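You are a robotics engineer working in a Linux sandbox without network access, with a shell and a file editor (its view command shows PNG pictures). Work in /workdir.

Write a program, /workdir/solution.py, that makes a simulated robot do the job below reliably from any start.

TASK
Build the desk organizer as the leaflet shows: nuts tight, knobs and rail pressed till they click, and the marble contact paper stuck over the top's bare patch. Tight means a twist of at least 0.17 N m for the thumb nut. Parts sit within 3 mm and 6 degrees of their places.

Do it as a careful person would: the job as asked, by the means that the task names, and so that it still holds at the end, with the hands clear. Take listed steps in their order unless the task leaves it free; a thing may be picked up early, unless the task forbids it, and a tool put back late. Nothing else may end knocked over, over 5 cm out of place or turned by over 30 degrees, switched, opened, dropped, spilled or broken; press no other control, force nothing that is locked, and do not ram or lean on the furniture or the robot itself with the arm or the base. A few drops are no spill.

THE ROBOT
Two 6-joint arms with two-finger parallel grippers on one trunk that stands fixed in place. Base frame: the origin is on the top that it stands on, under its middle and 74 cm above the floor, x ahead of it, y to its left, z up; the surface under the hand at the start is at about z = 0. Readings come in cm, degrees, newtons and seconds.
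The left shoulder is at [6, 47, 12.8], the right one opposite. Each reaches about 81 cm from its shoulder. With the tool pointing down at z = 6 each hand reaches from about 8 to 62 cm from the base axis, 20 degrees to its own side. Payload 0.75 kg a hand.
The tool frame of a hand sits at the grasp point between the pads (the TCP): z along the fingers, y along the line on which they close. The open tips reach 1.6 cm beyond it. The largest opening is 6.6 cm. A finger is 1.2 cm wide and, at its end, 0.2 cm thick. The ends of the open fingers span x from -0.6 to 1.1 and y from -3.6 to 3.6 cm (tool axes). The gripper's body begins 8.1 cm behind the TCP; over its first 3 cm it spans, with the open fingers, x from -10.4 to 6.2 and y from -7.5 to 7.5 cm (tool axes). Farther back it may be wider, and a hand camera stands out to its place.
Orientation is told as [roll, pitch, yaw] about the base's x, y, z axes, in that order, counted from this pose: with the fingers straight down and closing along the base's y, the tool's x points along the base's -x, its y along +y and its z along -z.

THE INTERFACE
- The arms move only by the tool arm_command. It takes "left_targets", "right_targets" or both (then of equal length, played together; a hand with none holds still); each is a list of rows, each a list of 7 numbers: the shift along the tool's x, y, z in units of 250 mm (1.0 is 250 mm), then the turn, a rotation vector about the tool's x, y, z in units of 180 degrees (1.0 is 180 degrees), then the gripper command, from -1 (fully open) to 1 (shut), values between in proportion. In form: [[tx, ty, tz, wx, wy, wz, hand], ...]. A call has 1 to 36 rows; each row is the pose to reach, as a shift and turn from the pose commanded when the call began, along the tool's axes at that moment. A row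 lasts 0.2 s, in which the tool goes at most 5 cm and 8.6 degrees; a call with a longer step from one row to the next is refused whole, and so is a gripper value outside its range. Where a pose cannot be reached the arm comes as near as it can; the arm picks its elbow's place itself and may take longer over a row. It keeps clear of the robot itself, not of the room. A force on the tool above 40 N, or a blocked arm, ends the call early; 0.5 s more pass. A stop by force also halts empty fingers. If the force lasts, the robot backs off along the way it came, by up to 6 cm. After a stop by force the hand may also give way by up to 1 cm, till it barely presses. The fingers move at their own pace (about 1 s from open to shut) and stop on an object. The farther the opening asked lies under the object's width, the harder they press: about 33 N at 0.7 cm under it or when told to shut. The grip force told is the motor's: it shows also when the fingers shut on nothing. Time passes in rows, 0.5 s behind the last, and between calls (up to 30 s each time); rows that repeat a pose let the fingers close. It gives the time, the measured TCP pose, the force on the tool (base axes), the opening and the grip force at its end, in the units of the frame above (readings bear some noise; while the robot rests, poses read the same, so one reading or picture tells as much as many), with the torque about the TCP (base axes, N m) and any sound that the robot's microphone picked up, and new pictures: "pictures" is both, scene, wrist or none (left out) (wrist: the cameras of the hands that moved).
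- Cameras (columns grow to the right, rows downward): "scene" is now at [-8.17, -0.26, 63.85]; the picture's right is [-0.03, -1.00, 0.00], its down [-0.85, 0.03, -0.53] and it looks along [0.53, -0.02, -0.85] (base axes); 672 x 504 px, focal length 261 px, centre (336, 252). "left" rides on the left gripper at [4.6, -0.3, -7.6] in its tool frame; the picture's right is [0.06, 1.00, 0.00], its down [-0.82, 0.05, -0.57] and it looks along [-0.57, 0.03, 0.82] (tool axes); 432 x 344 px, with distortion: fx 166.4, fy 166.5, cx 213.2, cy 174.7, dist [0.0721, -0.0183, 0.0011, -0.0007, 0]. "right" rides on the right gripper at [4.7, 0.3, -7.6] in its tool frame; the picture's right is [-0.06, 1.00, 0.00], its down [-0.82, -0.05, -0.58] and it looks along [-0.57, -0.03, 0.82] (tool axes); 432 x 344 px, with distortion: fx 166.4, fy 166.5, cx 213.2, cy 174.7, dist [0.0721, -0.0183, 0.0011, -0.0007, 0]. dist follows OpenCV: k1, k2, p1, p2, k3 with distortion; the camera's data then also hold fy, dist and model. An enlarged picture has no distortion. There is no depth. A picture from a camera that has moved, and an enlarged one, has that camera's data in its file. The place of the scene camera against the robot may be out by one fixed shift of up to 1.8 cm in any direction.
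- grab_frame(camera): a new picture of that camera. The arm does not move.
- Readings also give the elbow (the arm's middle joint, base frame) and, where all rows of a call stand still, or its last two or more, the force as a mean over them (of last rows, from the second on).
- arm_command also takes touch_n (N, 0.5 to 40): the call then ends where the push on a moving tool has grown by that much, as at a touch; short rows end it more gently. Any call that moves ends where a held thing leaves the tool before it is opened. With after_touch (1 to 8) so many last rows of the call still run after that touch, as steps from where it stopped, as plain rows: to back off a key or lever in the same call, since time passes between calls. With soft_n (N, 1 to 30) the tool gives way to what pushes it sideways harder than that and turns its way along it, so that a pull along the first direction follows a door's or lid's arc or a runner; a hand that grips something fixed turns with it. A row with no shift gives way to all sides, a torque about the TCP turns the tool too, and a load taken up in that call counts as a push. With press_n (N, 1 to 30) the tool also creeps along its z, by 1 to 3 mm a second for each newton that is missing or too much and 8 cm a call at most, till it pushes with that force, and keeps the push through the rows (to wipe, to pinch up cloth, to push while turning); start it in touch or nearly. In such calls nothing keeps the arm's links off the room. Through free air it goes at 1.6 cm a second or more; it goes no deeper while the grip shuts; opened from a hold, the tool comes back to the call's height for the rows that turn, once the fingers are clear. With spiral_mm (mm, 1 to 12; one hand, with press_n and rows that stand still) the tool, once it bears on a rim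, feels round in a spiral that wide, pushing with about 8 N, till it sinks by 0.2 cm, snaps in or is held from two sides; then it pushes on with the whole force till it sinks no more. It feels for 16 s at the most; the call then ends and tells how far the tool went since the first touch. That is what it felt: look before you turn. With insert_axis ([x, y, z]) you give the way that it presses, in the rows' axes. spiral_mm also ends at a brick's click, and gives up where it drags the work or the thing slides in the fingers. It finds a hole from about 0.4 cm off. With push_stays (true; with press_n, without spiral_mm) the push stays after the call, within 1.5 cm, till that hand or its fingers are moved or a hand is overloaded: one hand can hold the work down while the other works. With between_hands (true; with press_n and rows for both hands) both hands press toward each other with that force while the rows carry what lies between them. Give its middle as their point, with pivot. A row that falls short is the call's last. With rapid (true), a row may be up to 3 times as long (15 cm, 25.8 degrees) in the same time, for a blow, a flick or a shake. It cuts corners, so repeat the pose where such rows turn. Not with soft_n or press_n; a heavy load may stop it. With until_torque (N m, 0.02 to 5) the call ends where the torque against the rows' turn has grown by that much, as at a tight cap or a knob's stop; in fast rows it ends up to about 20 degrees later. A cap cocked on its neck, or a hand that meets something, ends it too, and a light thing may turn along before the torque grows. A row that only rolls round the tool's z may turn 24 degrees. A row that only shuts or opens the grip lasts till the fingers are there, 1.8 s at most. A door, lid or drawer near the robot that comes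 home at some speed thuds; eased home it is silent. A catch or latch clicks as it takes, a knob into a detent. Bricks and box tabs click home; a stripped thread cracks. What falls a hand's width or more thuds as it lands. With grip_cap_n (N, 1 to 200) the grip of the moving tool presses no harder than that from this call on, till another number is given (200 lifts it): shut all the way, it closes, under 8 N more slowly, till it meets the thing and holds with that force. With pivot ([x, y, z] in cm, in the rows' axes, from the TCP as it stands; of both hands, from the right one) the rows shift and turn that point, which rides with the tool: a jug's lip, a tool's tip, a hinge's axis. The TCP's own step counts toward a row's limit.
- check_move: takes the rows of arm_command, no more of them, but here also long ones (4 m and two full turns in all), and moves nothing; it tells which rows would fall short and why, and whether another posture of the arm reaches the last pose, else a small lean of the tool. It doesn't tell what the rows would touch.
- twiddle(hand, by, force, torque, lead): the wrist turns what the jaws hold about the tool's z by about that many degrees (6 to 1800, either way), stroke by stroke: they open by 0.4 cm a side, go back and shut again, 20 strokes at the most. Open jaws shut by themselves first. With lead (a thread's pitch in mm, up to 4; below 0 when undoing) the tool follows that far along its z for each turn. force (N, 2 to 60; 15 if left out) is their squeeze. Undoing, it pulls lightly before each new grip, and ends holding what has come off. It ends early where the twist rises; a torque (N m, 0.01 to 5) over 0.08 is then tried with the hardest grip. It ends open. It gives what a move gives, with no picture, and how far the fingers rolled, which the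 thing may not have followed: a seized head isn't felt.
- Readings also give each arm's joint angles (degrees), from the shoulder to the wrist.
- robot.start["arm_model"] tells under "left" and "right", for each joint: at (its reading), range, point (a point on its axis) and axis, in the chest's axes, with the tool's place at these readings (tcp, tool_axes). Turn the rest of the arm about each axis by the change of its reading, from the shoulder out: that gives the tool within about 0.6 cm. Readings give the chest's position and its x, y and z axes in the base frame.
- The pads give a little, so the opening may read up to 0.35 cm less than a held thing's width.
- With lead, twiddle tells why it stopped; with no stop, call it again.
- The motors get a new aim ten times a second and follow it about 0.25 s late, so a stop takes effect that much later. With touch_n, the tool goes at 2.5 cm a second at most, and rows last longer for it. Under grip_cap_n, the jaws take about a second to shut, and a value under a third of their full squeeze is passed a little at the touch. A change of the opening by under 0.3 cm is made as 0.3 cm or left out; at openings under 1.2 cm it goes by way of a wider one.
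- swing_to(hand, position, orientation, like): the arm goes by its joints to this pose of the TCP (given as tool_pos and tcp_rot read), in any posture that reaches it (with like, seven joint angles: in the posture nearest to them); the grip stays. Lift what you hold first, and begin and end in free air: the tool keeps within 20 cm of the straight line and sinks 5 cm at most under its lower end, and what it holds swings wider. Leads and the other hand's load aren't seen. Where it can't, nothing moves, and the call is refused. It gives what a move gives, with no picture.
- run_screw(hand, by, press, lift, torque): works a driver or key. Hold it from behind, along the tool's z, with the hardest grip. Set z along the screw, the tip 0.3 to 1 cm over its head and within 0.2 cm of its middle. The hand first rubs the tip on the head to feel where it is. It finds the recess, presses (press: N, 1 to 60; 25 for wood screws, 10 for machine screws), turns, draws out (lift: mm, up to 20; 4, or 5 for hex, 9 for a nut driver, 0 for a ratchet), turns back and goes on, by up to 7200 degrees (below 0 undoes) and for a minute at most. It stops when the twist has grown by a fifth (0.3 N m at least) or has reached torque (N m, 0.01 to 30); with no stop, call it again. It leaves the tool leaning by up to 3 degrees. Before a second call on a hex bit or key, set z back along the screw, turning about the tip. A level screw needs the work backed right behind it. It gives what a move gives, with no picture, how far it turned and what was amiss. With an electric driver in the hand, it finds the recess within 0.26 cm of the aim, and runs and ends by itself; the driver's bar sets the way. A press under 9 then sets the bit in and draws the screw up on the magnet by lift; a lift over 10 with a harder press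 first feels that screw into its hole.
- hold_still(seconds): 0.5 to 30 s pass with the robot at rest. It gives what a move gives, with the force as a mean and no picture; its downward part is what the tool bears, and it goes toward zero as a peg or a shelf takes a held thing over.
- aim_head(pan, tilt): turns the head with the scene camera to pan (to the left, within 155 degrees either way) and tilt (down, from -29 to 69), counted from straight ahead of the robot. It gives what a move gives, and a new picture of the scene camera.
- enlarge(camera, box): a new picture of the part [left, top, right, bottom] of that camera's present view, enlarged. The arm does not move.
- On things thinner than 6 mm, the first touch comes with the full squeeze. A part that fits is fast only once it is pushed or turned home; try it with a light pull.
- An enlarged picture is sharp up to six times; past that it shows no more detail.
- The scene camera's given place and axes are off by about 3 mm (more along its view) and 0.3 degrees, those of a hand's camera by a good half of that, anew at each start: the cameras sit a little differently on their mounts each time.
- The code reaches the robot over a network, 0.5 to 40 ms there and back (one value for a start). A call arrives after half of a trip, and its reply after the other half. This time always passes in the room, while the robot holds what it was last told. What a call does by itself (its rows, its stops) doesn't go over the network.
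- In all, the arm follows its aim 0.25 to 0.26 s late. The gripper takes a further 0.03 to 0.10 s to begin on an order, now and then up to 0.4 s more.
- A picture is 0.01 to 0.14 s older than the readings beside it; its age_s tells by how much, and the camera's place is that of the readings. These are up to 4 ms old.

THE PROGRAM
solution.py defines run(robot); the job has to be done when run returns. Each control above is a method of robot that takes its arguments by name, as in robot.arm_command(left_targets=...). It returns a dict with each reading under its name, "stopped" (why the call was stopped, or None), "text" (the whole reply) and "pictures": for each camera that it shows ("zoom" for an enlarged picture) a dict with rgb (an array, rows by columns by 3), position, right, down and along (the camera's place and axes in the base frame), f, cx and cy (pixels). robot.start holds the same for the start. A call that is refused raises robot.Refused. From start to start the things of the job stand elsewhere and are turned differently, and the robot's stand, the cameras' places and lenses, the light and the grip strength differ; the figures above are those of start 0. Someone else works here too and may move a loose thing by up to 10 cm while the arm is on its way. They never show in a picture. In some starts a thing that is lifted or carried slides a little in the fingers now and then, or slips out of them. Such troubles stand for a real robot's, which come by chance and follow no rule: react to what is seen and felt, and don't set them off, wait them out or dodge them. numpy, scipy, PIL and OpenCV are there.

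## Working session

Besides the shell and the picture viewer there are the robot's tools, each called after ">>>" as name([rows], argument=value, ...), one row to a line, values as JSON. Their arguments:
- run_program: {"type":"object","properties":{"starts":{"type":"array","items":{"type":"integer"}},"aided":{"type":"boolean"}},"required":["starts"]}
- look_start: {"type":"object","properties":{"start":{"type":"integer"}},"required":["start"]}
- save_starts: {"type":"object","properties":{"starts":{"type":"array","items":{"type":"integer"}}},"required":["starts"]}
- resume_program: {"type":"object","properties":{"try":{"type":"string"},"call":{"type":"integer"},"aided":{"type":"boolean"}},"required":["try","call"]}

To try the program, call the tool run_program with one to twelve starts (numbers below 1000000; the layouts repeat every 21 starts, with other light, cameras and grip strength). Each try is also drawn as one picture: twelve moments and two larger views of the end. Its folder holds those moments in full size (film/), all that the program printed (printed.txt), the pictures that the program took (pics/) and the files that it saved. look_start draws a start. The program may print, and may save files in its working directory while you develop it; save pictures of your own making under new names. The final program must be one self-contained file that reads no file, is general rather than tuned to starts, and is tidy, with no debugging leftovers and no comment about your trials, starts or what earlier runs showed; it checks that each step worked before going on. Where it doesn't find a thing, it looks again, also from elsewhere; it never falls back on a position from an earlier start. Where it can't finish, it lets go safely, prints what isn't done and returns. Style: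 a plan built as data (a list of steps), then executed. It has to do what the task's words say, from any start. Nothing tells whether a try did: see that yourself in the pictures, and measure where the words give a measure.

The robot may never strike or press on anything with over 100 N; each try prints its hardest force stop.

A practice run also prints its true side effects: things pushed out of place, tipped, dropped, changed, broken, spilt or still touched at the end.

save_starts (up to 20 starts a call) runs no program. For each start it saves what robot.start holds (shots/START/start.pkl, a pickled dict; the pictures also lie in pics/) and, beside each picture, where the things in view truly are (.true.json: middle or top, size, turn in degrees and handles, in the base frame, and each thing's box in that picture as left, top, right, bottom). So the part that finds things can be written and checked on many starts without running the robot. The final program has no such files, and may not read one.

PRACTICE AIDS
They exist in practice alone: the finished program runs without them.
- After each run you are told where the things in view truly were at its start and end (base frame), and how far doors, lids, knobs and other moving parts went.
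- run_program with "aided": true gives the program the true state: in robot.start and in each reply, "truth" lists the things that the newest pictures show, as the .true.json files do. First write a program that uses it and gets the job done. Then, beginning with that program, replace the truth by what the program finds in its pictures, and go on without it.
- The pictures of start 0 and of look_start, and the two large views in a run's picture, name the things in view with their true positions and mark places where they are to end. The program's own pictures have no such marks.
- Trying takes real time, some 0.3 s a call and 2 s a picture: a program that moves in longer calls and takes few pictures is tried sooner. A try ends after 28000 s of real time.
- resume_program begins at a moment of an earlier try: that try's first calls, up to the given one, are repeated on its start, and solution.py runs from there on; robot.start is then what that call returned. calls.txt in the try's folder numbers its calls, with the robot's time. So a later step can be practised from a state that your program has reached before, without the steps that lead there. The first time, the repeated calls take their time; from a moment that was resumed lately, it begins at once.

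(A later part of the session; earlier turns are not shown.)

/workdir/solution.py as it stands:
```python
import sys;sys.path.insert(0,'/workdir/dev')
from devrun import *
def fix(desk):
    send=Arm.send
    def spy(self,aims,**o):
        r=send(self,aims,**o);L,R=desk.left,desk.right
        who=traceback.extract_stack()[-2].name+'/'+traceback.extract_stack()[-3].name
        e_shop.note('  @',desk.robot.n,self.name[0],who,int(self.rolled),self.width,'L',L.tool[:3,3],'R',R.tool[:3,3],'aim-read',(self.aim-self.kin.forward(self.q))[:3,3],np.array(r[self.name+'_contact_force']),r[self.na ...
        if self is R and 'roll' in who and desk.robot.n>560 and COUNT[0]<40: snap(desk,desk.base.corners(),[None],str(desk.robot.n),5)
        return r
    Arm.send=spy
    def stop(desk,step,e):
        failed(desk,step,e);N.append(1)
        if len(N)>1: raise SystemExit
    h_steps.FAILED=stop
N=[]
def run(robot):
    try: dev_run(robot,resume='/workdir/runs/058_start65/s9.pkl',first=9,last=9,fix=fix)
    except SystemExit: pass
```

View /workdir/m.png

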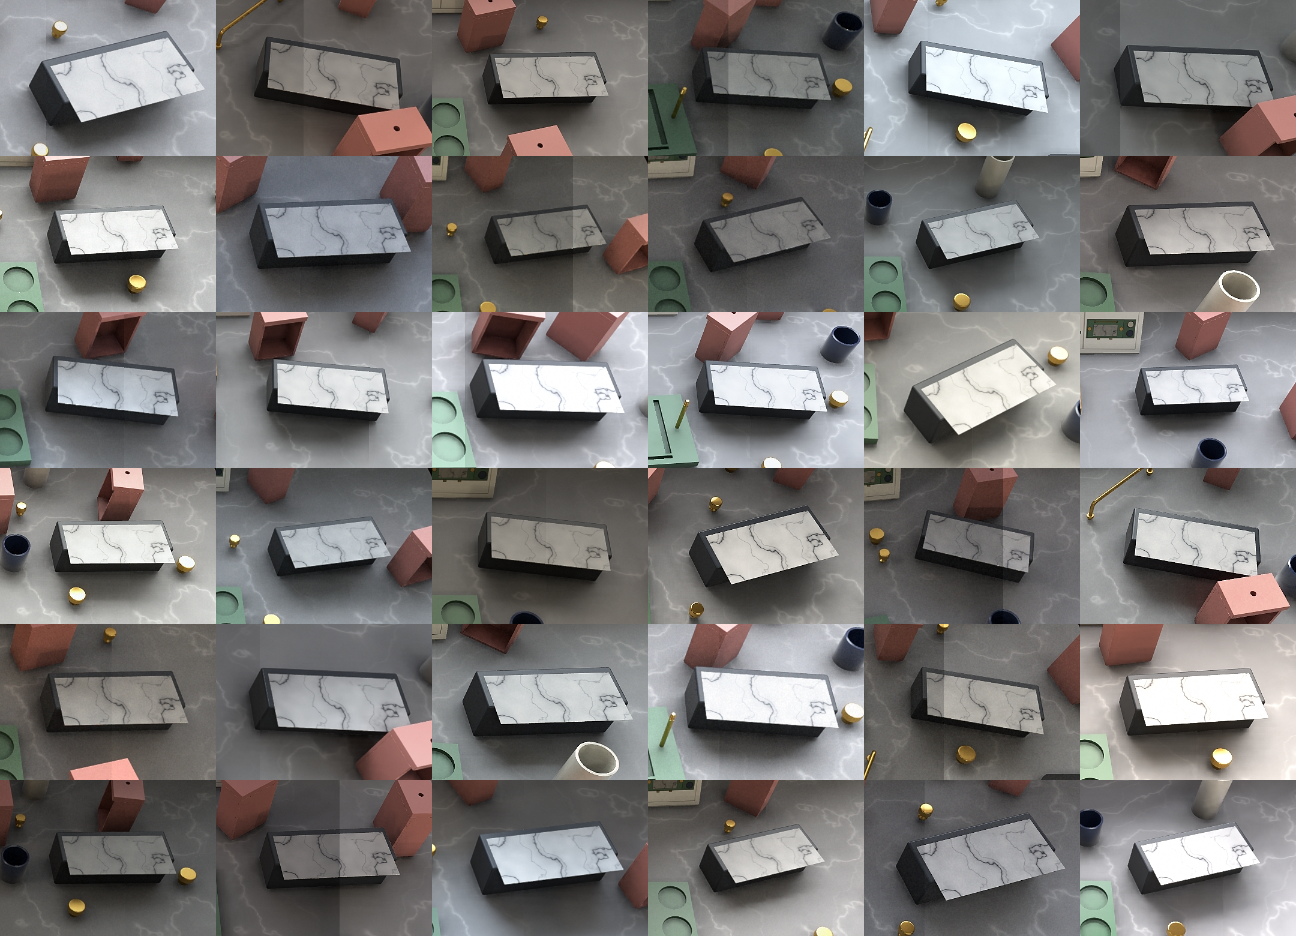

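```bash
cd /workdir; wc -l src/*.py; cat src/e_survey.py; df -h /workdir | tail -1
```

```text
   198 src/a_geom.py
   276 src/b_vision.py
   222 src/c_parts.py
   287 src/d_arm.py
   414 src/e_shop.py
   187 src/e_survey.py
   268 src/f_plan.py
   257 src/g_skills.py
   556 src/h_steps.py
  2665 total
from e_shop import *


# ----------------------------------------------------------------------------
# Finding things on the desk.
# ----------------------------------------------------------------------------

# What there is, and how many of it, in the order in which it is looked for.
THINGS = {"leaflet": 1, "rack": 1, "upright": 3, "back": 1, "top": 1, "bag": 1, "block": 1, "drawer": 2,
          "stand": 1, "paper": 1, "short cup": 1, "tall cup": 1, "rail": 1, "nut": 2, "knob": 2}
FURNITURE = ("rack", "stand", "block", "leaflet", "bag")
HUES = COLOURS | {"base": green, "top": green, "short cup": blue, "rack": lambda log: np.maximum(green(log), brown(log))}


def edge_maps(view):
    """For each of eight directions, how surely an edge runs that way at each pixel."""
    grey = view.log.mean(axis=2, keepdims=True)
    picture = cv2.GaussianBlur(0.58 * grey + 1.73 * (view.log - grey), (0, 0), 0.8)
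    du, dv = (cv2.Sobel(picture, -1, *order, scale=1 / 8) for order in ((1, 0), (0, 1)))
    uu, uv, vv = (du * du).sum(2), (du * dv).sum(2), (dv * dv).sum(2)
    strength, twice = 255 * ramp(np.sqrt(uu + vv), 0.012, 0.05), np.arctan2(-2 * uv, vv - uu)
    return [np.uint8(strength * ramp(np.cos(twice - np.float32(k * np.pi / 4)), 0.6, 0.9)) for k in range(8)]


def unexplained(desk, view):
    """How much each pixel tells of things not yet found: nothing on an arm or a known edge, and little on the leaflet's print."""
    weights = np.ones(view.masked.shape, np.float32)
    for leaflet in desk.of_kind("leaflet"):
        seen = apply(inv(view.pose), leaflet.corners())
        if seen[:, 2].min() > 1:
            cv2.fillConvexPoly(weights, cv2.convexHull(view.pixels(seen).astype(np.int32)), 0.6)
    for part in desk.parts:
        sighting = Sighting(view, part.shape, lambda x: part.pose, blocks=desk.blocks(part))
        sighting.search(None, 0.0)
        for pixel in sighting.origins.round().astype(int).tolist():
            cv2.circle(weights, pixel, 3, 0, -1)
    return weights * (view.masked == 0)


def guesses(desk, view, maps, kind, stance):
    """Where the outline of a thing in this stance runs along edges: a score, the spot in the line of sight, and the thing."""
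    shape, eye = SHAPES[kind], view.pose[:3, 3]
    step, middle = 2 * shape.spacing, apply(stance, shape.boxes[0][0][:3, 3])
    spots = np.array(np.meshgrid(np.arange(-3, 72, step), np.arange(-59, 72, step), middle[2])).reshape(3, -1).T
    spots = spots[view.holds(view.project(spots))]
    reach = int(0.5 * step * view.f / np.median(apply(inv(view.pose), spots)[:, 2]) + 0.5)
    colour = HUES.get(kind, plain)
    spots = spots[cv2.dilate(colour(view.log), np.ones((25, 25)))[tuple(view.project(spots).astype(int).T[::-1])] > 0.8]
    hue = cv2.dilate(shows(colour, view.log), np.ones((5, 5))) * unexplained(desk, view)
    disc = cv2.getStructuringElement(cv2.MORPH_ELLIPSE, (2 * reach + 1,) * 2)
    maps = np.array([cv2.blur(cv2.dilate(np.uint8(edges * hue), disc), disc.shape) for edges in maps])
    maps -= np.minimum(maps, np.roll(maps, 4, axis=0) // 2)
    maps[:, [0, -1]] = maps[:, :, [0, -1]] = 100
    spots = spots[~behind_boxes(spots + 0.2 * EZ, eye, desk.blocks(margin=0.4) + desk.fixtures)]
    if apply(stance, BULK[kind])[:, 2].min() > 0.6:
        racks = [box for rack in desk.of_kind("rack") for box in rack.shape.blocks(rack.pose, 0)]
        spots = spots[behind_boxes(spots - 20 * EZ, 1e4 * EZ, racks)]
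    radius = norm((apply(stance, BULK[kind]) - middle)[:, :2], axis=1).max()
    turns = spins(1 if looks_round(kind, stance) else 2 * int(np.pi * radius / step))
    cells, found = (spots / (12 if turns[1:] else 3)).round() @ [1000, 1, 0], []
    for cell, spin in itertools.product(np.unique(cells), turns):
        near = spots[cells == cell]
        centre = near.mean(axis=0)
        T = pose(centre) @ spin @ pose(-middle) @ stance
        points, tangents, _ = shape.outline(apply(inv(T), eye))
        # The leaflet faces the robot, and the brown box to the robot's right is the next table.
        if len(points) and (kind != "leaflet" or T[0, 1] > 0.8) and (kind != "bag" or T[1, 3] > 0):
            some = np.linspace(0, len(points) - 1, 60).astype(int)
            points, ahead = apply(T, points[some]), apply(T, (points + 0.01 * tangents)[some])
            ways = np.round(np.arctan2(*(view.project(ahead) - view.project(points)).T[::-1]) * 8 / np.pi).astype(int) % 8
            u, v = np.clip(view.project(points + (near - centre)[:, None]) + 0.5, 0, view.size - 1).astype(int).transpose(2, 0, 1)
            scores = maps[ways, v, u].mean(axis=1) / 255
            part = Part(kind, pose(near[scores.argmax()] - centre) @ T)
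            found.append((scores.max(), view.on_level(view.project(part.bulk(part.pose).mean(axis=0)), 2), part))
    return sorted(found, key=lambda option: -option[0])


def missing(desk, kind):
    return THINGS[kind] - len(desk.of_kind(kind))


def stances(desk, kind):
    """How a thing may be found, apart from where it is kept."""
    if kind == "paper" or kind in PANELS and kind not in desk.lost:
        return []
    return [*STANCES.get(kind, spins(1)), *FALLEN.get(kind, []) * (kind in desk.lost)]


def likeliest(desk, rivals, eyes, doubt):
    """Takes a closer look at a spot. Of the things that may be there, gives the one that is seen best, or none."""
    views = [desk.look(part.corners(), eye, 2.5) for part in rivals[:1] for eye in eyes]
    rivals = [part for part in rivals if desk.measure(views, {part: doubt}, 0.5 if part.kind in FURNITURE else FOUND)
              and part.count > len(part.shape.rows) / 8
              and all(gap(part.pose, other.pose)[0] > 1.5 for other in desk.loose(*SMALL, *PANELS))]
    return sorted(rivals, key=lambda part: part.count * part.shape.spacing * (part.support - 0.6))[-1:]


def search(desk, view, maps, eyes, kind):
    """The things of a kind that a view shows and that are not known yet, the surest first."""
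    alike = ("nut", "knob") if kind in ("nut", "knob") else [kind]
    options = sorted((option for other in alike for stance in stances(desk, other)
                      for option in guesses(desk, view, maps, other, stance)), key=lambda option: -option[0])
    found, others = [], desk.of_kind("leaflet", "rack", "stand", *["base", "block"] * (kind in FURNITURE))
    solid = [DESK_TOP, NEXT_TABLE, *(box for part in others if kind not in PANELS for box in part.shape.blocks(part.pose, 0))]
    options = [(score, spot, part) for score, spot, part in options[:1500]
               if kind in ("leaflet", "bag") or distances(part.bulk(part.pose), *zip(*solid)).min() > -0.6]
    for _ in range(6):
        if not options or options[0][0] < 0.25 or sum(part.support > 0.85 for part in found) >= missing(desk, kind):
            break
        rivals, (best, spot, _) = [], options[0]
        for score, middle, part in options:
            if score > 0.7 * best and norm(middle - spot) < 2.2 and all(
                    other.kind != part.kind or gap(other.pose, part.pose)[1] > 35 for other in rivals):
                rivals.append(part)
        found += [part for part in likeliest(desk, rivals[:8], eyes, 2.5 * SHAPES[kind].spacing + 0.2)
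                  if part.kind == kind and all(gap(part.pose, other.pose)[0] > 2 for other in found)]
        note('  tried', kind, float(best), spot, [(p.kind, round(p.support, 2)) for p in rivals[:6]])
        options = [option for option in options if norm(option[1] - spot) >= 2.2]
    return sorted(found, key=lambda part: -part.support)


def hunt(desk, view, eyes, kinds):
    """Looks for what is missing of these kinds: where it is kept, then all over a view."""
    maps = edge_maps(view)
    for kind in kinds:
        for place in [holder.pose @ home for keeper, kept, home in HOMES if kept == kind for holder in desk.of_kind(keeper)]:
            if missing(desk, kind):
                desk.parts += likeliest(desk, [Part(kind, place)], eyes, 0.3 if kind in SMALL else 0.8)
        if missing(desk, kind):
            desk.parts += search(desk, view, maps, eyes, kind)[:missing(desk, kind)]


def find_base(desk, view):
    """Finds the base anew, with all that is on it."""
    rest, before = copy.copy(desk), desk.base.pose
    rest.parts = desk.loose(*THINGS)
    best = (FOUND, None)
    for (_, _, guess), spin in itertools.product(guesses(rest, view, edge_maps(view), "base", np.eye(4))[:5], spins(2)):
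        desk.set_base(guess.pose @ spin)
        if best[0] < 0.9 and desk.measure([desk.look(desk.base.corners(), border=2.5)], {desk.base: 1.5}, best[0]):
            best = (desk.base.support, desk.base.pose)
    desk.set_base(before if best[1] is None else best[1])
    if best[1] is None:
        raise Trouble("the base is not in sight")


def find(desk, kind):
    """Looks for missing parts of a kind with the scene camera, and then with the hands behind what is in its way."""
    desk.clear_view()
    hunt(desk, desk.overview(), [None], [kind])
    spots = np.array(list(itertools.product(range(-2, 67, 2), range(-60, 50, 2), [1.0])))
    screens = [desk.blocks(*desk.loose(*THINGS), margin=1)]
    screens += [part.shape.blocks(part.pose, 1) for part in desk.loose("stand", "drawer", "tall cup", "top", "rack", "block")]
    for screen in screens:
        hidden = spots[behind_boxes(spots, desk.scene_pose()[:3, 3], screen)]
        for arm in desk.nearest_arms(hidden) if len(hidden) else ():
            if missing(desk, kind) and not arm.held and desk.watch(arm, hidden, EZ, (50, 65, 85)):
                hunt(desk, desk.look(hidden, arm, 3), [arm], [kind])
                desk.retire(arm)
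                break


def check_base(desk):
    if not desk.measure([desk.look(desk.base.corners(), border=2.5)], {desk.base: 1.0}, 0.72) and not desk.holder(desk.base):
        find_base(desk, desk.overview())


def check_desk(desk):
    """Makes sure that the base and the loose parts are where they were, and looks for those that are not."""
    check_base(desk)
    quarters, gone = {}, {kind for kind in desk.lost if missing(desk, kind)}
    for part in desk.loose(*SMALL):
        if not desk.holder(part):
            quarters.setdefault((part.pose[0, 3] > 32, part.pose[1, 3] > -12), []).append(part)
    for parts in quarters.values():
        view = desk.look(np.concatenate([part.corners() for part in parts]), border=2.5)
        for part in parts:
            seen = copy.copy(part)
            desk.parts.remove(part)
            if desk.measure([view], {seen: 0.8}, 0.5) or seen.count < 40:
                desk.parts.append(part)
            else:
                gone.add(part.kind)
    if gone:
        note('gone', gone)
        desk.lost |= gone
        hunt(desk, desk.overview(), [None], [kind for kind in THINGS if kind in gone])
/dev/vda        252G   40G   42G  49% /
```

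```bash
cd /workdir; cat dev/sv2.py; cat stub.py; cat dev/build.py
```

```text
# offline survey on the overview pictures of earlier runs
import sys,json,glob;A=sys.argv[1:];sys.argv=sys.argv[:1]
from sv import *
import boot
def ld(run,k): return boot.load(type('R',(),{'start':{},'Refused':Exception})(),f'/workdir/runs/{run}/{k}.pkl')
def pic(run,n):
    j=json.load(open(f'/workdir/runs/{run}/pics/{n:03d}_zoom.json'));j['rgb']=cv2.imread(f'/workdir/runs/{run}/pics/{n:03d}_zoom.png')[...,::-1].copy();return {'pictures':{'zoom':j}}
def replay(d,run,first):
    it=itertools.count(first);d.robot=type('R',(),{'enlarge':lambda s,**k:pic(run,next(it))})();return d.overview()
if __name__=='__main__':
  if '-v' in A: e_survey.note=print;A.remove('-v')
  for run in A:
    d=ld(run,'s1');n=int(run.split('start')[1])%21
    t=json.load(open(glob.glob(f'/workdir/shots/{n}/pics/*scene*.true.json')[0]))['things']
    d.parts=[d.base];d.fixtures=d.fixtures[:-3];v=replay(d,run,4);d.look=lambda *a,**k:v
    t0=time.time();hunt(d,v,[None],THINGS)
    print(run,f'{time.time()-t0:.0f}s',compare(d,t),flush=True)
import sys;sys.path.insert(0,'/workdir/dev')
from devrun import *
def run(robot): dev_run(robot)
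"""Concatenates src/ into one file. usage: build.py [out]"""
import re,glob,sys,ast
HEAD='''"""Builds the desk organizer of the leaflet with two arms.

The parts are found, and lined up with their seats, by fitting their outlines to the edges in the cameras' pictures.
PLAN, near the end, lists the steps. run() works through them, checks each one, and tries it again where it failed.
"""

'''
out=[]
for fn in sorted(glob.glob('/workdir/src/*.py')):
    s=open(fn).read()
    s=re.sub(r'^from [a-h]_\w+ import \*\n+','',s,flags=re.M)
    s=re.sub(r'^def (SHOW|SNAP)\(\*_\):\n    pass\n*','',s,flags=re.M)
    s=re.sub(r'^(RECORD = SHOW|TRUTH = FAILED = SNAP)\n*','',s,flags=re.M)
    s=re.sub(r'^def note\(.*\n.*\n*','',s,flags=re.M)
    s=re.sub(r'^ *for k, part in enumerate\(doubts\):\n *note\(.*\n','',s,flags=re.M)
    s=re.sub(r'return note\(.*','return',s)
    s=re.sub(r'^ *(note|SHOW|RECORD|SNAP|TRUTH|FAILED)\(.*\n','',s,flags=re.M)
    s=s.replace('reply = arm.push(point, force * way)','arm.push(point, force * way)')
    out.append(s.strip('\n'))
text=HEAD+'\n\n\n'.join(out)+'\n'
ast.parse(text)
assert not re.search(r'\b(note|SHOW|RECORD|SNAP|TRUTH|FAILED)\(',text)
open(sys.argv[1] if sys.argv[1:] else '/workdir/solution.py','w').write(text)
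print(text.count('\n'),'lines; longest',max(map(len,text.split('\n'))))
```

```bash
cd /workdir; cat src/c_parts.py
```

```text
from b_vision import *


# ----------------------------------------------------------------------------
# The kit: colours, shapes, and where the leaflet puts each part.
# The base's x runs towards the cups, its y towards the back.
# ----------------------------------------------------------------------------

def green(log):
    return ramp(log[..., 1] - log[..., 0], 0.05, 0.13) * ramp(log[..., 1] - log[..., 2], -0.07, 0.0)


def pink(log):
    return ramp(log[..., 0] - 2 * log[..., 1] + log[..., 2], 0.08, 0.16) * ramp(log[..., 0] - log[..., 1], 0.08, 0.16)


def yellow(log):
    return ramp(2 * log[..., 1] - log[..., 0] - log[..., 2], 0.1, 0.25) * ramp(log[..., 0] - log[..., 1], -0.04, 0.06)


def brown(log):
    return ramp(log[..., 0] - log[..., 2], 0.15, 0.25) * ramp(log[..., 1] - log[..., 2], 0.04, 0.1)


def blue(log):
    return ramp(log[..., 2] - log[..., 1], 0.12, 0.22)


def plain(log):
    return ramp(np.ptp(log, axis=-1), 0.4, 0.25)


def pale(log):
    return ramp(np.ptp(log, axis=-1), 0.55, 0.4)


COLOURS = {"upright": green, "drawer": pink, "nut": yellow, "knob": yellow, "rail": yellow, "block": brown, "bag": brown,
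           "stand": plain, "back": pale}

ROUND = ("nut", "knob", "tall cup", "short cup")
SMALL = (*ROUND, "rail", "drawer")
PANELS = ("upright", "back", "top")
DECK = 1.6
SLOT_DEPTH = 0.6
MIDDLE = -3.4
STUD_X = 10.2
STUD_TOP = 8.4
ROOF = DECK - SLOT_DEPTH + 5.6 + 0.8
RAIL_Y = 4.6
PATCH_Y = -1.0
PEG = 0.7
TOP_SEAT = shift(MIDDLE, 0, ROOF - 0.4)
PAPER_EDGE = np.array([0, 3.7, 0])


def make_base():
    shape = Shape(0.5).box(np.array([0, 0, DECK - 0.6]), [31, 12, 1.2])
    for k in (-1, 0, 1):
        shape.rectangle(shift(MIDDLE + 8 * k, -0.4, DECK), 0.88, 9.48)
    shape.rectangle(shift(MIDDLE, 4.9, DECK), 16.88, 0.47)
    for k in (-1, 1):
        shape.circle(shift(12.5, 2.9 * k, DECK), 2.25)
        x = MIDDLE + STUD_X * k
        for low, high in itertools.pairwise([DECK + 0.3, *np.linspace(ROOF, STUD_TOP - 0.2, 5)]):
            shape.rod([x, 0, low], [x, 0, high], 0.26)
        shape.solid([x, 0, STUD_TOP / 2], [0.35, 0.35, STUD_TOP])
    return shape


def make_top():
    """The top as it looks once its patch is covered."""
    shape = Shape(0.5).box(np.zeros(3), [22.8, 11.6, 0.8])
    for k in (-1, 1):
        shape.circle(shift(STUD_X * k, 0, 0.4), 0.38).circle(shift(7 * k, RAIL_Y, 0.4), 0.34)
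    return shape


def make_paper():
    """The outline leaves out the end that is bent up in the fingers."""
    shape = Shape(0.3).rectangle(np.eye(4), 15.6, 7.4).solid([0, 0, 0], [15.6, 7.4, 0.03])
    shape.rows = shape.rows[shape.rows[:, 0, 0] < 3]
    return shape


def make_drawer():
    """x across, y towards the open side, z out of the front."""
    shape = Shape(0.35).box(np.array([0, 0, 4.4]), [7, 4.7, 0.9]).box(np.array([0, -0.2, -0.45]), [7, 4.3, 8.8])
    return shape.circle(shift(z=4.85), 0.34).rectangle(frame([0, 1.95, -0.25], EY, EZ), 6.2, 8.4)


def lathe(shape, profile, x=0.0, bevel=0.0):
    """Adds round pieces (bottom, top, radius) on an upright axis."""
    for low, high, radius in profile:
        shape.rod([x, 0, low], [x, 0, high], radius)
        shape.circle(shift(x, 0, high), radius - bevel, rim=True).circle(shift(x, 0, low) @ TOOL_DOWN, radius, rim=True)
        for yaw in (0, 45, 90, 135):
            shape.boxes.append((flat_pose(x, 0, yaw, (low + high) / 2),
                                np.array([0.92 * radius, 0.38 * radius, (high - low) / 2])))
    return shape


def make_cup(height):
    return lathe(Shape(0.3), [(0, height, 2.2)]).circle(shift(z=height), 1.9)


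def make_knob():
    shank = lathe(Shape(0.12), [(0.05, PEG, 0.29), (PEG, 0.9, 0.65)]).rod([0, 0, 1.1], [0, 0, 1.7], 0.4)
    return lathe(shank, [(1.74, 2.57, 0.88)], bevel=0.09)


def make_rail():
    shape = Shape(0.2).rod([-6.2, 0, 3.8], [6.2, 0, 3.8], 0.3).solid([0, 0, 3.8], [14, 0.42, 0.42])
    for x in (-7, 7):
        shape.rod([x, 0, 0.9], [x, 0, 3.1], 0.3).solid([x, 0, 2.3], [0.42, 0.42, 3])
        lathe(shape, [(0.05, PEG, 0.29), (PEG, 0.9, 0.55)], x)
    return shape


def make_block():
    shape = Shape(0.4).box(np.array([0, 0, 0.9]), [18.0, 7.0, 1.8])
    for k in (-1, 1):
        shape.circle(shift(7 * k, 1.8, 1.8), 0.34).circle(shift(3.5 * k, -2.2, 1.8), 0.34)
    return shape


def make_leaflet():
    face = turn(EX, 64) @ shift(y=15.15)
    shape = Shape(0.7).rectangle(face, 42.5, 30.3)
    shape.boxes.append((face @ shift(z=-3), np.array([21.25, 15.15, 3])))
    return shape.rectangle(face @ shift(y=-1.15), 20.4, 26.4).rectangle(face @ shift(y=-1.15), 40.8, 8.8)


def make_fingers():
    shape = Shape(0.12)
    for s in (-1, 1):
        low, high = (-0.1, 3.307 * s, 1.6), (0.815, 3.307 * s, 1.6)
        shape.line(low, high, -s * EY, EZ).line(low, (-1.3, 3.63 * s, -1.5), -s * EY, np.array([-0.9, 0, 0.4]))
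        shape.line((0.815, 3.507 * s, 1.6), (1.206, 4.6 * s, -0.5), EX, np.array([0, 0.8 * s, 0.6]))
    return shape


SHAPES = {
    "base": make_base(),
    "upright": Shape(0.3).box(np.zeros(3), [9.4, 0.8, 5.6]),
    "back": Shape(0.3).box(np.zeros(3), [16.8, 0.4, 5.6]),
    "top": make_top().rectangle(shift(0, PATCH_Y, 0.4), 15.0, 6.8),
    "nut": lathe(Shape(0.15), [(0, 1.1, 0.79), (1.12, 2.06, 1.23)]),
    "paper": make_paper(),
    "rail": make_rail(),
    "drawer": make_drawer(),
    "knob": make_knob(),
    "tall cup": make_cup(9.0),
    "short cup": make_cup(4.5),
    "rack": Shape(0.6).box(np.array([0, -6.8, 1.15]), [22.8, 17.2, 2.3]),
    "stand": Shape(0.5).box(np.array([0, 0, 3.0]), [16.6, 5.6, 6.0]),
    "block": make_block(),
    "leaflet": make_leaflet(),
    "bag": Shape(0.8).box(np.array([0, 0, 8.0]), [28.0, 15.0, 16.0]),
}
# Where parts are kept: in the rack, on the peeling stand and in the block.
HOMES = [("rack", "top", shift(z=6.6) @ turn(EX, 90)), ("rack", "back", shift(0, -4.6, 3.6)),
         *(("rack", "upright", shift(x, y, 3.6)) for x, y in ((-6.3, -13.8), (6.3, -13.8), (0, -9.2))),
         ("stand", "paper", shift(0, -1.75, 6.0)), ("block", "rail", shift(0, 1.8, 1.8 - PEG)),
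         *(("block", "knob", shift(x, -2.2, 1.8 - PEG)) for x in (-3.5, 3.5))]
for keeper, kept, home in HOMES[:6]:
    SHAPES[keeper].join(SHAPES[kept], home)
FINGERS = make_fingers()
BULK = {kind: np.concatenate([apply(box, grid_points(-half, half, 2.0)) for box, half in shape.boxes[::2 if kind in ROUND else 1]])
        for kind, shape in SHAPES.items()}
# The paper hangs from its end while it is carried.
BULK["paper"] = grid_points([2, -3.7, -14], [7.8, 3.7, 0], 2.0)


def resting(kind, attitude):
    """The pose in which a part, turned like this, touches the desk with its middle over the origin."""
    points = apply(attitude, SHAPES[kind].rows[:, 0])
    return shift(*-points.mean(axis=0)[:2], -points[:, 2].min()) @ attitude


# How a part may be put down on the desk; and how it may lie there after a fall, first of all on its side.
STANCES = {"drawer": [shift(z=4.85), shift(z=2.35) @ turn(EX, 90)], "rail": [shift(0, 2, 0.62) @ turn(EX, 95), np.eye(4)],
           "upright": [shift(z=0.4) @ turn(EX, 90), shift(z=2.8)], "back": [shift(z=0.2) @ turn(EX, 90), shift(z=2.8)],
           "top": [shift(z=5.8) @ turn(EX, 90)], "paper": [shift(z=3)]}
FALLEN = {"drawer": [shift(z=3.5) @ turn(EY, angle) for angle in (-90, 90)],
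          **{kind: [*(shift(z=2.4) @ STANCES[kind]), shift(z=0.8) @ STANCES[kind][-1]] for kind in PANELS},
          "knob": [shift(0, 1.5, 0.44) @ turn(EX, 76), shift(z=2.6) @ TOOL_DOWN],
          **{kind: [shift(0, height / 2, radius) @ turn(EX, 90), shift(z=height) @ TOOL_DOWN]
             for kind, radius, height in (("nut", 1.25, 2.1), ("tall cup", 2.2, 9.0), ("short cup", 2.2, 4.5))}}
FALLEN["nut"].append(resting("nut", turn(EX, 67)))


def looks_round(kind, place):
    return kind in ROUND and abs(place[2, 2]) > 0.95


@dataclass(eq=False)
class Part:
    """A thing on the desk. It lies at pose, or sits at seat on the base, or is held at grasp in a hand."""
    kind: str
    pose: np.ndarray
    seat: np.ndarray = None
    grasp: np.ndarray = None
    fast: bool = False
    home: object = None
    # Of the last look: how many points of its outline were in sight, and the share of them that lay on edges.
    count: int = 0
    support: float = 0.0

    def shape(self):
        return SHAPES[self.kind]

    @property
    def toppled(self):
        return self.kind in ROUND and self.pose[2, 2] < 0.5 and self.pose[2, 3] < 2.5 - 7 * self.pose[2, 2]

    def bulk(self, place):
        """Points all over the part."""
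        return apply(place, BULK[self.kind])

    def corners(self, place=None):
        return apply(self.pose if place is None else place, self.shape.rows[::3, 0])
```

```bash
cd /workdir; cat src/b_vision.py
```

```text
from a_geom import *


# ----------------------------------------------------------------------------
# Seeing: pictures with their cameras, shapes made of edges, and the fit of one to the other.
# ----------------------------------------------------------------------------

def camera_pose(picture):
    axes = np.column_stack([picture["right"], picture["down"], picture["along"]])
    return pose(picture["position"], Rotation.from_matrix(axes).as_matrix())


class View:
    """A picture without distortion, and the pose of its camera as well as it is known."""

    def __init__(self, picture, camera):
        self.pose = camera
        self.f = float(picture["f"])
        self.centre = np.array([picture["cx"], picture["cy"]]) - 0.5
        self.rgb = picture["rgb"]
        if "dist" in picture:
            lens = np.array([[self.f, 0, self.centre[0]], [0, self.f, self.centre[1]], [0, 0, 1]])
            self.rgb = cv2.undistort(self.rgb, lens, np.asarray(picture["dist"], float))
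        self.size = np.array(self.rgb.shape[1::-1])
        self.white = np.ones(3, np.float32)
        self.masked = None
        self._log = None

    @property
    def log(self):
        """Logarithm of the white-balanced picture."""
        if self._log is None:
            self._log = np.log(cv2.GaussianBlur(self.rgb.astype(np.float32), (0, 0), 0.7) / self.white + 8)
        return self._log

    def pixels(self, seen):
        """Pixels of points that are given in the camera's frame."""
        return self.centre + self.f * seen[..., :2] / np.maximum(seen[..., 2:], 0.2)

    def project(self, points):
        return self.pixels(apply(inv(self.pose), points))

    def rays(self, pixels):
        flat = (np.asarray(pixels, float) - self.centre) / self.f
        return np.concatenate([flat, np.ones_like(flat[..., :1])], axis=-1) @ self.pose[:3, :3].T

    def on_level(self, pixels, height):
        rays = self.rays(pixels)
        return self.pose[:3, 3] + rays * (height - self.pose[2, 3]) / np.minimum(rays[..., 2:], -1e-3)

    def holds(self, pixels, border=0):
        return np.all((pixels >= border) & (pixels <= self.size - 1 - border), axis=-1)


def sample(image, pixels):
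    pixels = np.asarray(pixels, np.float32)
    grid = pixels.reshape(len(pixels), -1, 2)
    values = cv2.remap(image, grid, None, cv2.INTER_LINEAR, borderMode=cv2.BORDER_REPLICATE)
    return values.reshape(pixels.shape[:-1] + image.shape[2:])


def shows(colour, log):
    """How well pixels fit a colour; glare fits any."""
    return np.maximum(colour(log), 0.8 * ramp(log[..., 1], 5.37, 5.48))


def behind_boxes(points, eye, boxes):
    """Which points are hidden from the eye by any of the boxes (pose, half sizes)."""
    hidden = np.zeros(len(points), bool)
    for place, half in boxes:
        back = inv(place)
        start = apply(back, eye)
        way = apply(back, points) - start
        way[np.abs(way) < 1e-9] = 1e-9
        a, b = -(start + half) / way, (half - start) / way
        enter, leave = np.minimum(a, b).max(axis=1), np.maximum(a, b).min(axis=1)
        hidden |= (enter < leave) & (leave > 0) & (enter < 1)
    return hidden


class Shape:
    """The edges by which a part is recognised, and the boxes by which it hides others."""

    def __init__(self, spacing=0.4):
        self.spacing = spacing
        self.rows = np.zeros((0, 4, 3))
        self.rods = []
        self.boxes = []

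    def add(self, points, tangents, face_a, face_b):
        self.rows = np.concatenate([self.rows, np.stack(np.broadcast_arrays(points, tangents, face_a, face_b), 1)])
        return self

    def steps(self, length):
        count = max(2, int(round(length / self.spacing)))
        return ((np.arange(count) + 0.5) / count)[:, None]

    def line(self, a, b, face_a, face_b):
        a, b = np.array(a, float), np.array(b, float)
        return self.add(a + self.steps(norm(b - a)) * (b - a), unit(b - a), face_a, face_b)

    def rectangle(self, place, width, height):
        """An outline that lies in a face, which looks along the z axis of place."""
        corners = apply(place, np.array([[-1, -1, 0], [1, -1, 0], [1, 1, 0], [-1, 1, 0]]) * [width / 2, height / 2, 0])
        for k in range(4):
            self.line(corners[k - 1], corners[k], place[:3, 2], place[:3, 2])
        return self

    def circle(self, place, radius, rim=False):
        """A circle in a face; a rim is also seen from the side."""
        angles = 2 * np.pi * self.steps(max(2 * np.pi * radius, 16 * self.spacing))
        out = np.cos(angles) * place[:3, 0] + np.sin(angles) * place[:3, 1]
        return self.add(place[:3, 3] + radius * out, np.cross(place[:3, 2], out), place[:3, 2],
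                        out if rim else place[:3, 2])

    def rod(self, a, b, radius, end_radius=None):
        self.rods.append((np.array(a, float), np.array(b, float), radius, end_radius or radius))
        return self

    def solid(self, centre, size):
        self.boxes.append((pose(centre), np.array(size, float) / 2))
        return self

    def box(self, centre, size):
        half = np.diag(size) / 2
        for k, s, t in itertools.product(range(3), (-1, 1), (-1, 1)):
            middle = centre + s * half[k - 1] + t * half[k - 2]
            self.line(middle - half[k], middle + half[k], s * unit(half[k - 1]), t * unit(half[k - 2]))
        return self.solid(centre, size)

    def join(self, other, place):
        """Adds the edges of another shape."""
        points, *directions = other.rows.transpose(1, 0, 2) @ place[:3, :3].T
        return self.add(points + place[:3, 3], *directions)

    def blocks(self, place, margin=0.1):
        return [(place @ box, half + margin) for box, half in self.boxes]

    def outline(self, eye):
        """Points and tangents of the edges in sight, and the way out where an edge bounds the part."""
        points, tangents, face_a, face_b = self.rows.transpose(1, 0, 2)
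        sight = unit(eye - points)
        a, b = (sight * face_a).sum(1), (sight * face_b).sum(1)
        keep = (np.maximum(a, b) > 0.02) & ((np.minimum(a, b) <= 0) | (np.minimum(a, b) > 0.08))
        outward = (face_a + face_b) * (np.minimum(a, b) <= 0)[:, None]
        parts = [(points[keep], tangents[keep], outward[keep])]
        for start, end, radius, end_radius in self.rods:
            axis, share = unit(end - start), self.steps(norm(end - start))
            across = eye - start - axis * (axis @ (eye - start))
            level = radius + (end_radius - radius) * (axis @ (eye - start)) / norm(end - start)
            near = level / max(norm(across), 1e-6)
            for side in (-1, 1) if abs(near) < 0.9 else ():
                out = near * unit(across) + side * np.sqrt(1 - near ** 2) * np.cross(axis, unit(across))
                first, last = start + radius * out, end + end_radius * out
                parts.append(np.broadcast_arrays(first + share * (last - first), unit(last - first), out))
        points, tangents, outward = (np.concatenate(column) for column in zip(*parts))
        keep = ~behind_boxes(points, eye, self.blocks(np.eye(4), -0.02))
        return points[keep], tangents[keep], outward[keep]


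@dataclass
class Sighting:
    """One shape in one view. place and camera give their poses from the numbers being fitted."""
    view: View
    shape: Shape
    place: object
    camera: object = None
    blocks: list = field(default_factory=list)
    colour: object = None
    own: list = None
    count: int = 0
    support: float = 0.0

    def relative(self, x):
        return inv(self.camera(x) if self.camera else self.view.pose) @ self.place(x)

    def search(self, x, reach):
        """Looks for edges across the outline, up to reach cm to either side of it."""
        view, T = self.view, self.relative(x)
        eye = inv(T)[:3, 3]
        points, tangents, outward = self.shape.outline(eye)
        seen = apply(T, points)
        pixels = view.pixels(seen)
        along = view.pixels(apply(T, points + 0.01 * tangents)) - pixels
        keep = view.holds(pixels, 4) & (seen[:, 2] > 1) & (norm(along, axis=1) > 0.002 * view.f / seen[:, 2])
        keep &= ~behind_boxes(apply(self.place(x), points + 0.3 * unit(eye - points)), apply(self.place(x), eye), self.blocks)
        if view.masked is not None and keep.any():
            keep &= sample(view.masked, pixels) == 0
        self.points, self.origins, self.count = points[keep], pixels[keep], int(keep.sum())
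        if not self.count:
            return
        self.scale = view.f / np.median(seen[keep, 2])
        self.reach = reach = int(np.clip(reach * self.scale + 0.5, 3, 60))
        along = unit(along[keep])
        self.normals = along[:, ::-1] * [1, -1]
        side = np.sign(((view.pixels(apply(T, self.points + 0.01 * outward[keep])) - self.origins)
                        * self.normals).sum(1).round(7))
        self.normals[side < 0] *= -1
        offsets = np.arange(-reach - 3, reach + 3.1, 0.5 if reach < 8 else 1.0)
        lines = self.origins[:, None] + offsets[:, None] * self.normals[:, None]
        profile = np.mean([sample(view.log, lines + k * along[:, None]) for k in (-1.5, 0, 1.5)], axis=0)
        slope = np.gradient(profile, offsets, axis=1)
        grey = slope.mean(axis=2, keepdims=True)
        steep = np.sqrt(grey[..., 0] ** 2 + 3 * ((slope - grey) ** 2).sum(axis=2))
        before, after = np.roll(steep, 1, axis=1), np.roll(steep, -1, axis=1)
        strength = np.tanh(steep / 0.06) * (steep > 0.012) * (steep >= before) * (steep > after)
        strength *= (np.abs(offsets) <= reach) * (0.4 + 0.6 * steep / (steep.max(axis=1, keepdims=True) + 1e-9))
        if self.colour:
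            match, step = shows(self.colour, profile), int(2.5 / (offsets[1] - offsets[0]))
            inner, outer = np.roll(match, step, axis=1), np.roll(match, -step, axis=1)
            strength *= np.where(side[:, None] == 0, np.maximum(inner, outer), inner * (1 - 0.5 * outer))
        best = np.argsort(-strength, axis=1)[:, :6]
        peak = offsets + (offsets[1] - offsets[0]) * (before - after) / np.minimum(2 * (before + after - 2 * steep), -1e-9)
        self.offsets = np.clip(np.take_along_axis(peak, best, 1), -reach - 1, reach + 1)
        self.strength = np.take_along_axis(strength, best, 1)

    def linearised(self, x):
        """How far the outline has moved across itself since the search, and how each number moves it."""
        def across(numbers):
            return ((self.view.pixels(apply(self.relative(numbers), self.points)) - self.origins) * self.normals).sum(1)

        now, jacobian = across(x), np.zeros((self.count, len(x)))
        for k in self.own or range(len(x)):
            jacobian[:, k] = (across(x + 1e-3 * (np.arange(len(x)) == k)) - now) / 1e-3
        return now, jacobian

    def equations(self, x, share):
        """Normal equations that draw the outline to the edges found within this share of the reach."""
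        if not self.count:
            self.support = 0.0
            return 0.0, 0.0
        now, jacobian = self.linearised(x)
        blur = max(share * self.reach, 0.8)
        misses = self.offsets - now[:, None]
        odds = self.strength * np.exp(-0.5 * (misses / blur) ** 2)
        self.miss = (odds ** 2 * misses).sum(1) / ((odds ** 2).sum(1) + 1e-30)
        self.trust = odds.max(1) / (odds.max(1) + 0.08)
        self.support = float(np.mean(self.trust > 0.4))
        weighted = jacobian * (self.trust / (4 * blur ** 2))[:, None]
        return weighted.T @ jacobian, weighted.T @ self.miss


def support(sightings):
    """The share of the outlines that lies on edges."""
    return sum(s.support * s.count for s in sightings) / (sum(s.count for s in sightings) + 3)


def fit(sightings, spread, reaches, start=None):
    """The numbers, expected within spread of zero, at which the shapes lie on their edges; and how well they are known."""
    prior = np.diag(1 / np.square(np.asarray(spread, float)))
    x = np.zeros(len(prior)) if start is None else np.array(start, float)
    for reach in reaches:
        for sighting in sightings:
            sighting.search(x, reach)
        for share in (0.55, 0.37, 0.25):
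            equations = [sighting.equations(x, share) for sighting in sightings]
            information = sum(e[0] for e in equations) + 0 * prior
            x = x + np.linalg.solve(information + prior, sum(e[1] for e in equations) - prior @ x)
    return x, information


def scan(sightings, x, spans, reach):
    """Tries all values of some numbers (index: span) that move the outline by up to reach cm, and keeps the best."""
    grid = np.array(list(itertools.product(np.linspace(-1, 1, 15), repeat=len(spans))), np.float32)
    steps, score = grid * np.float32(list(spans.values())), 0 * grid[:, 0]
    for sighting in sightings:
        sighting.search(x, 1.3 * reach)
        if sighting.count:
            skip = 1 + sighting.count // 70
            moved = steps @ np.float32(sighting.linearised(x)[1][::skip, list(spans)]).T
            misses = np.float32(sighting.offsets[::skip].T[:, None]) - moved
            width = np.float32(max(1.5, 0.15 * reach * sighting.scale))
            score += skip * (np.float32(sighting.strength[::skip].T[:, None]) / (1 + (misses / width) ** 2)).max(0).sum(1)
    x = x.copy()
    x[list(spans)] += steps[np.argmax((score + 1) * (1 - 0.03 * (grid ** 2).sum(1)))]
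    return x
```

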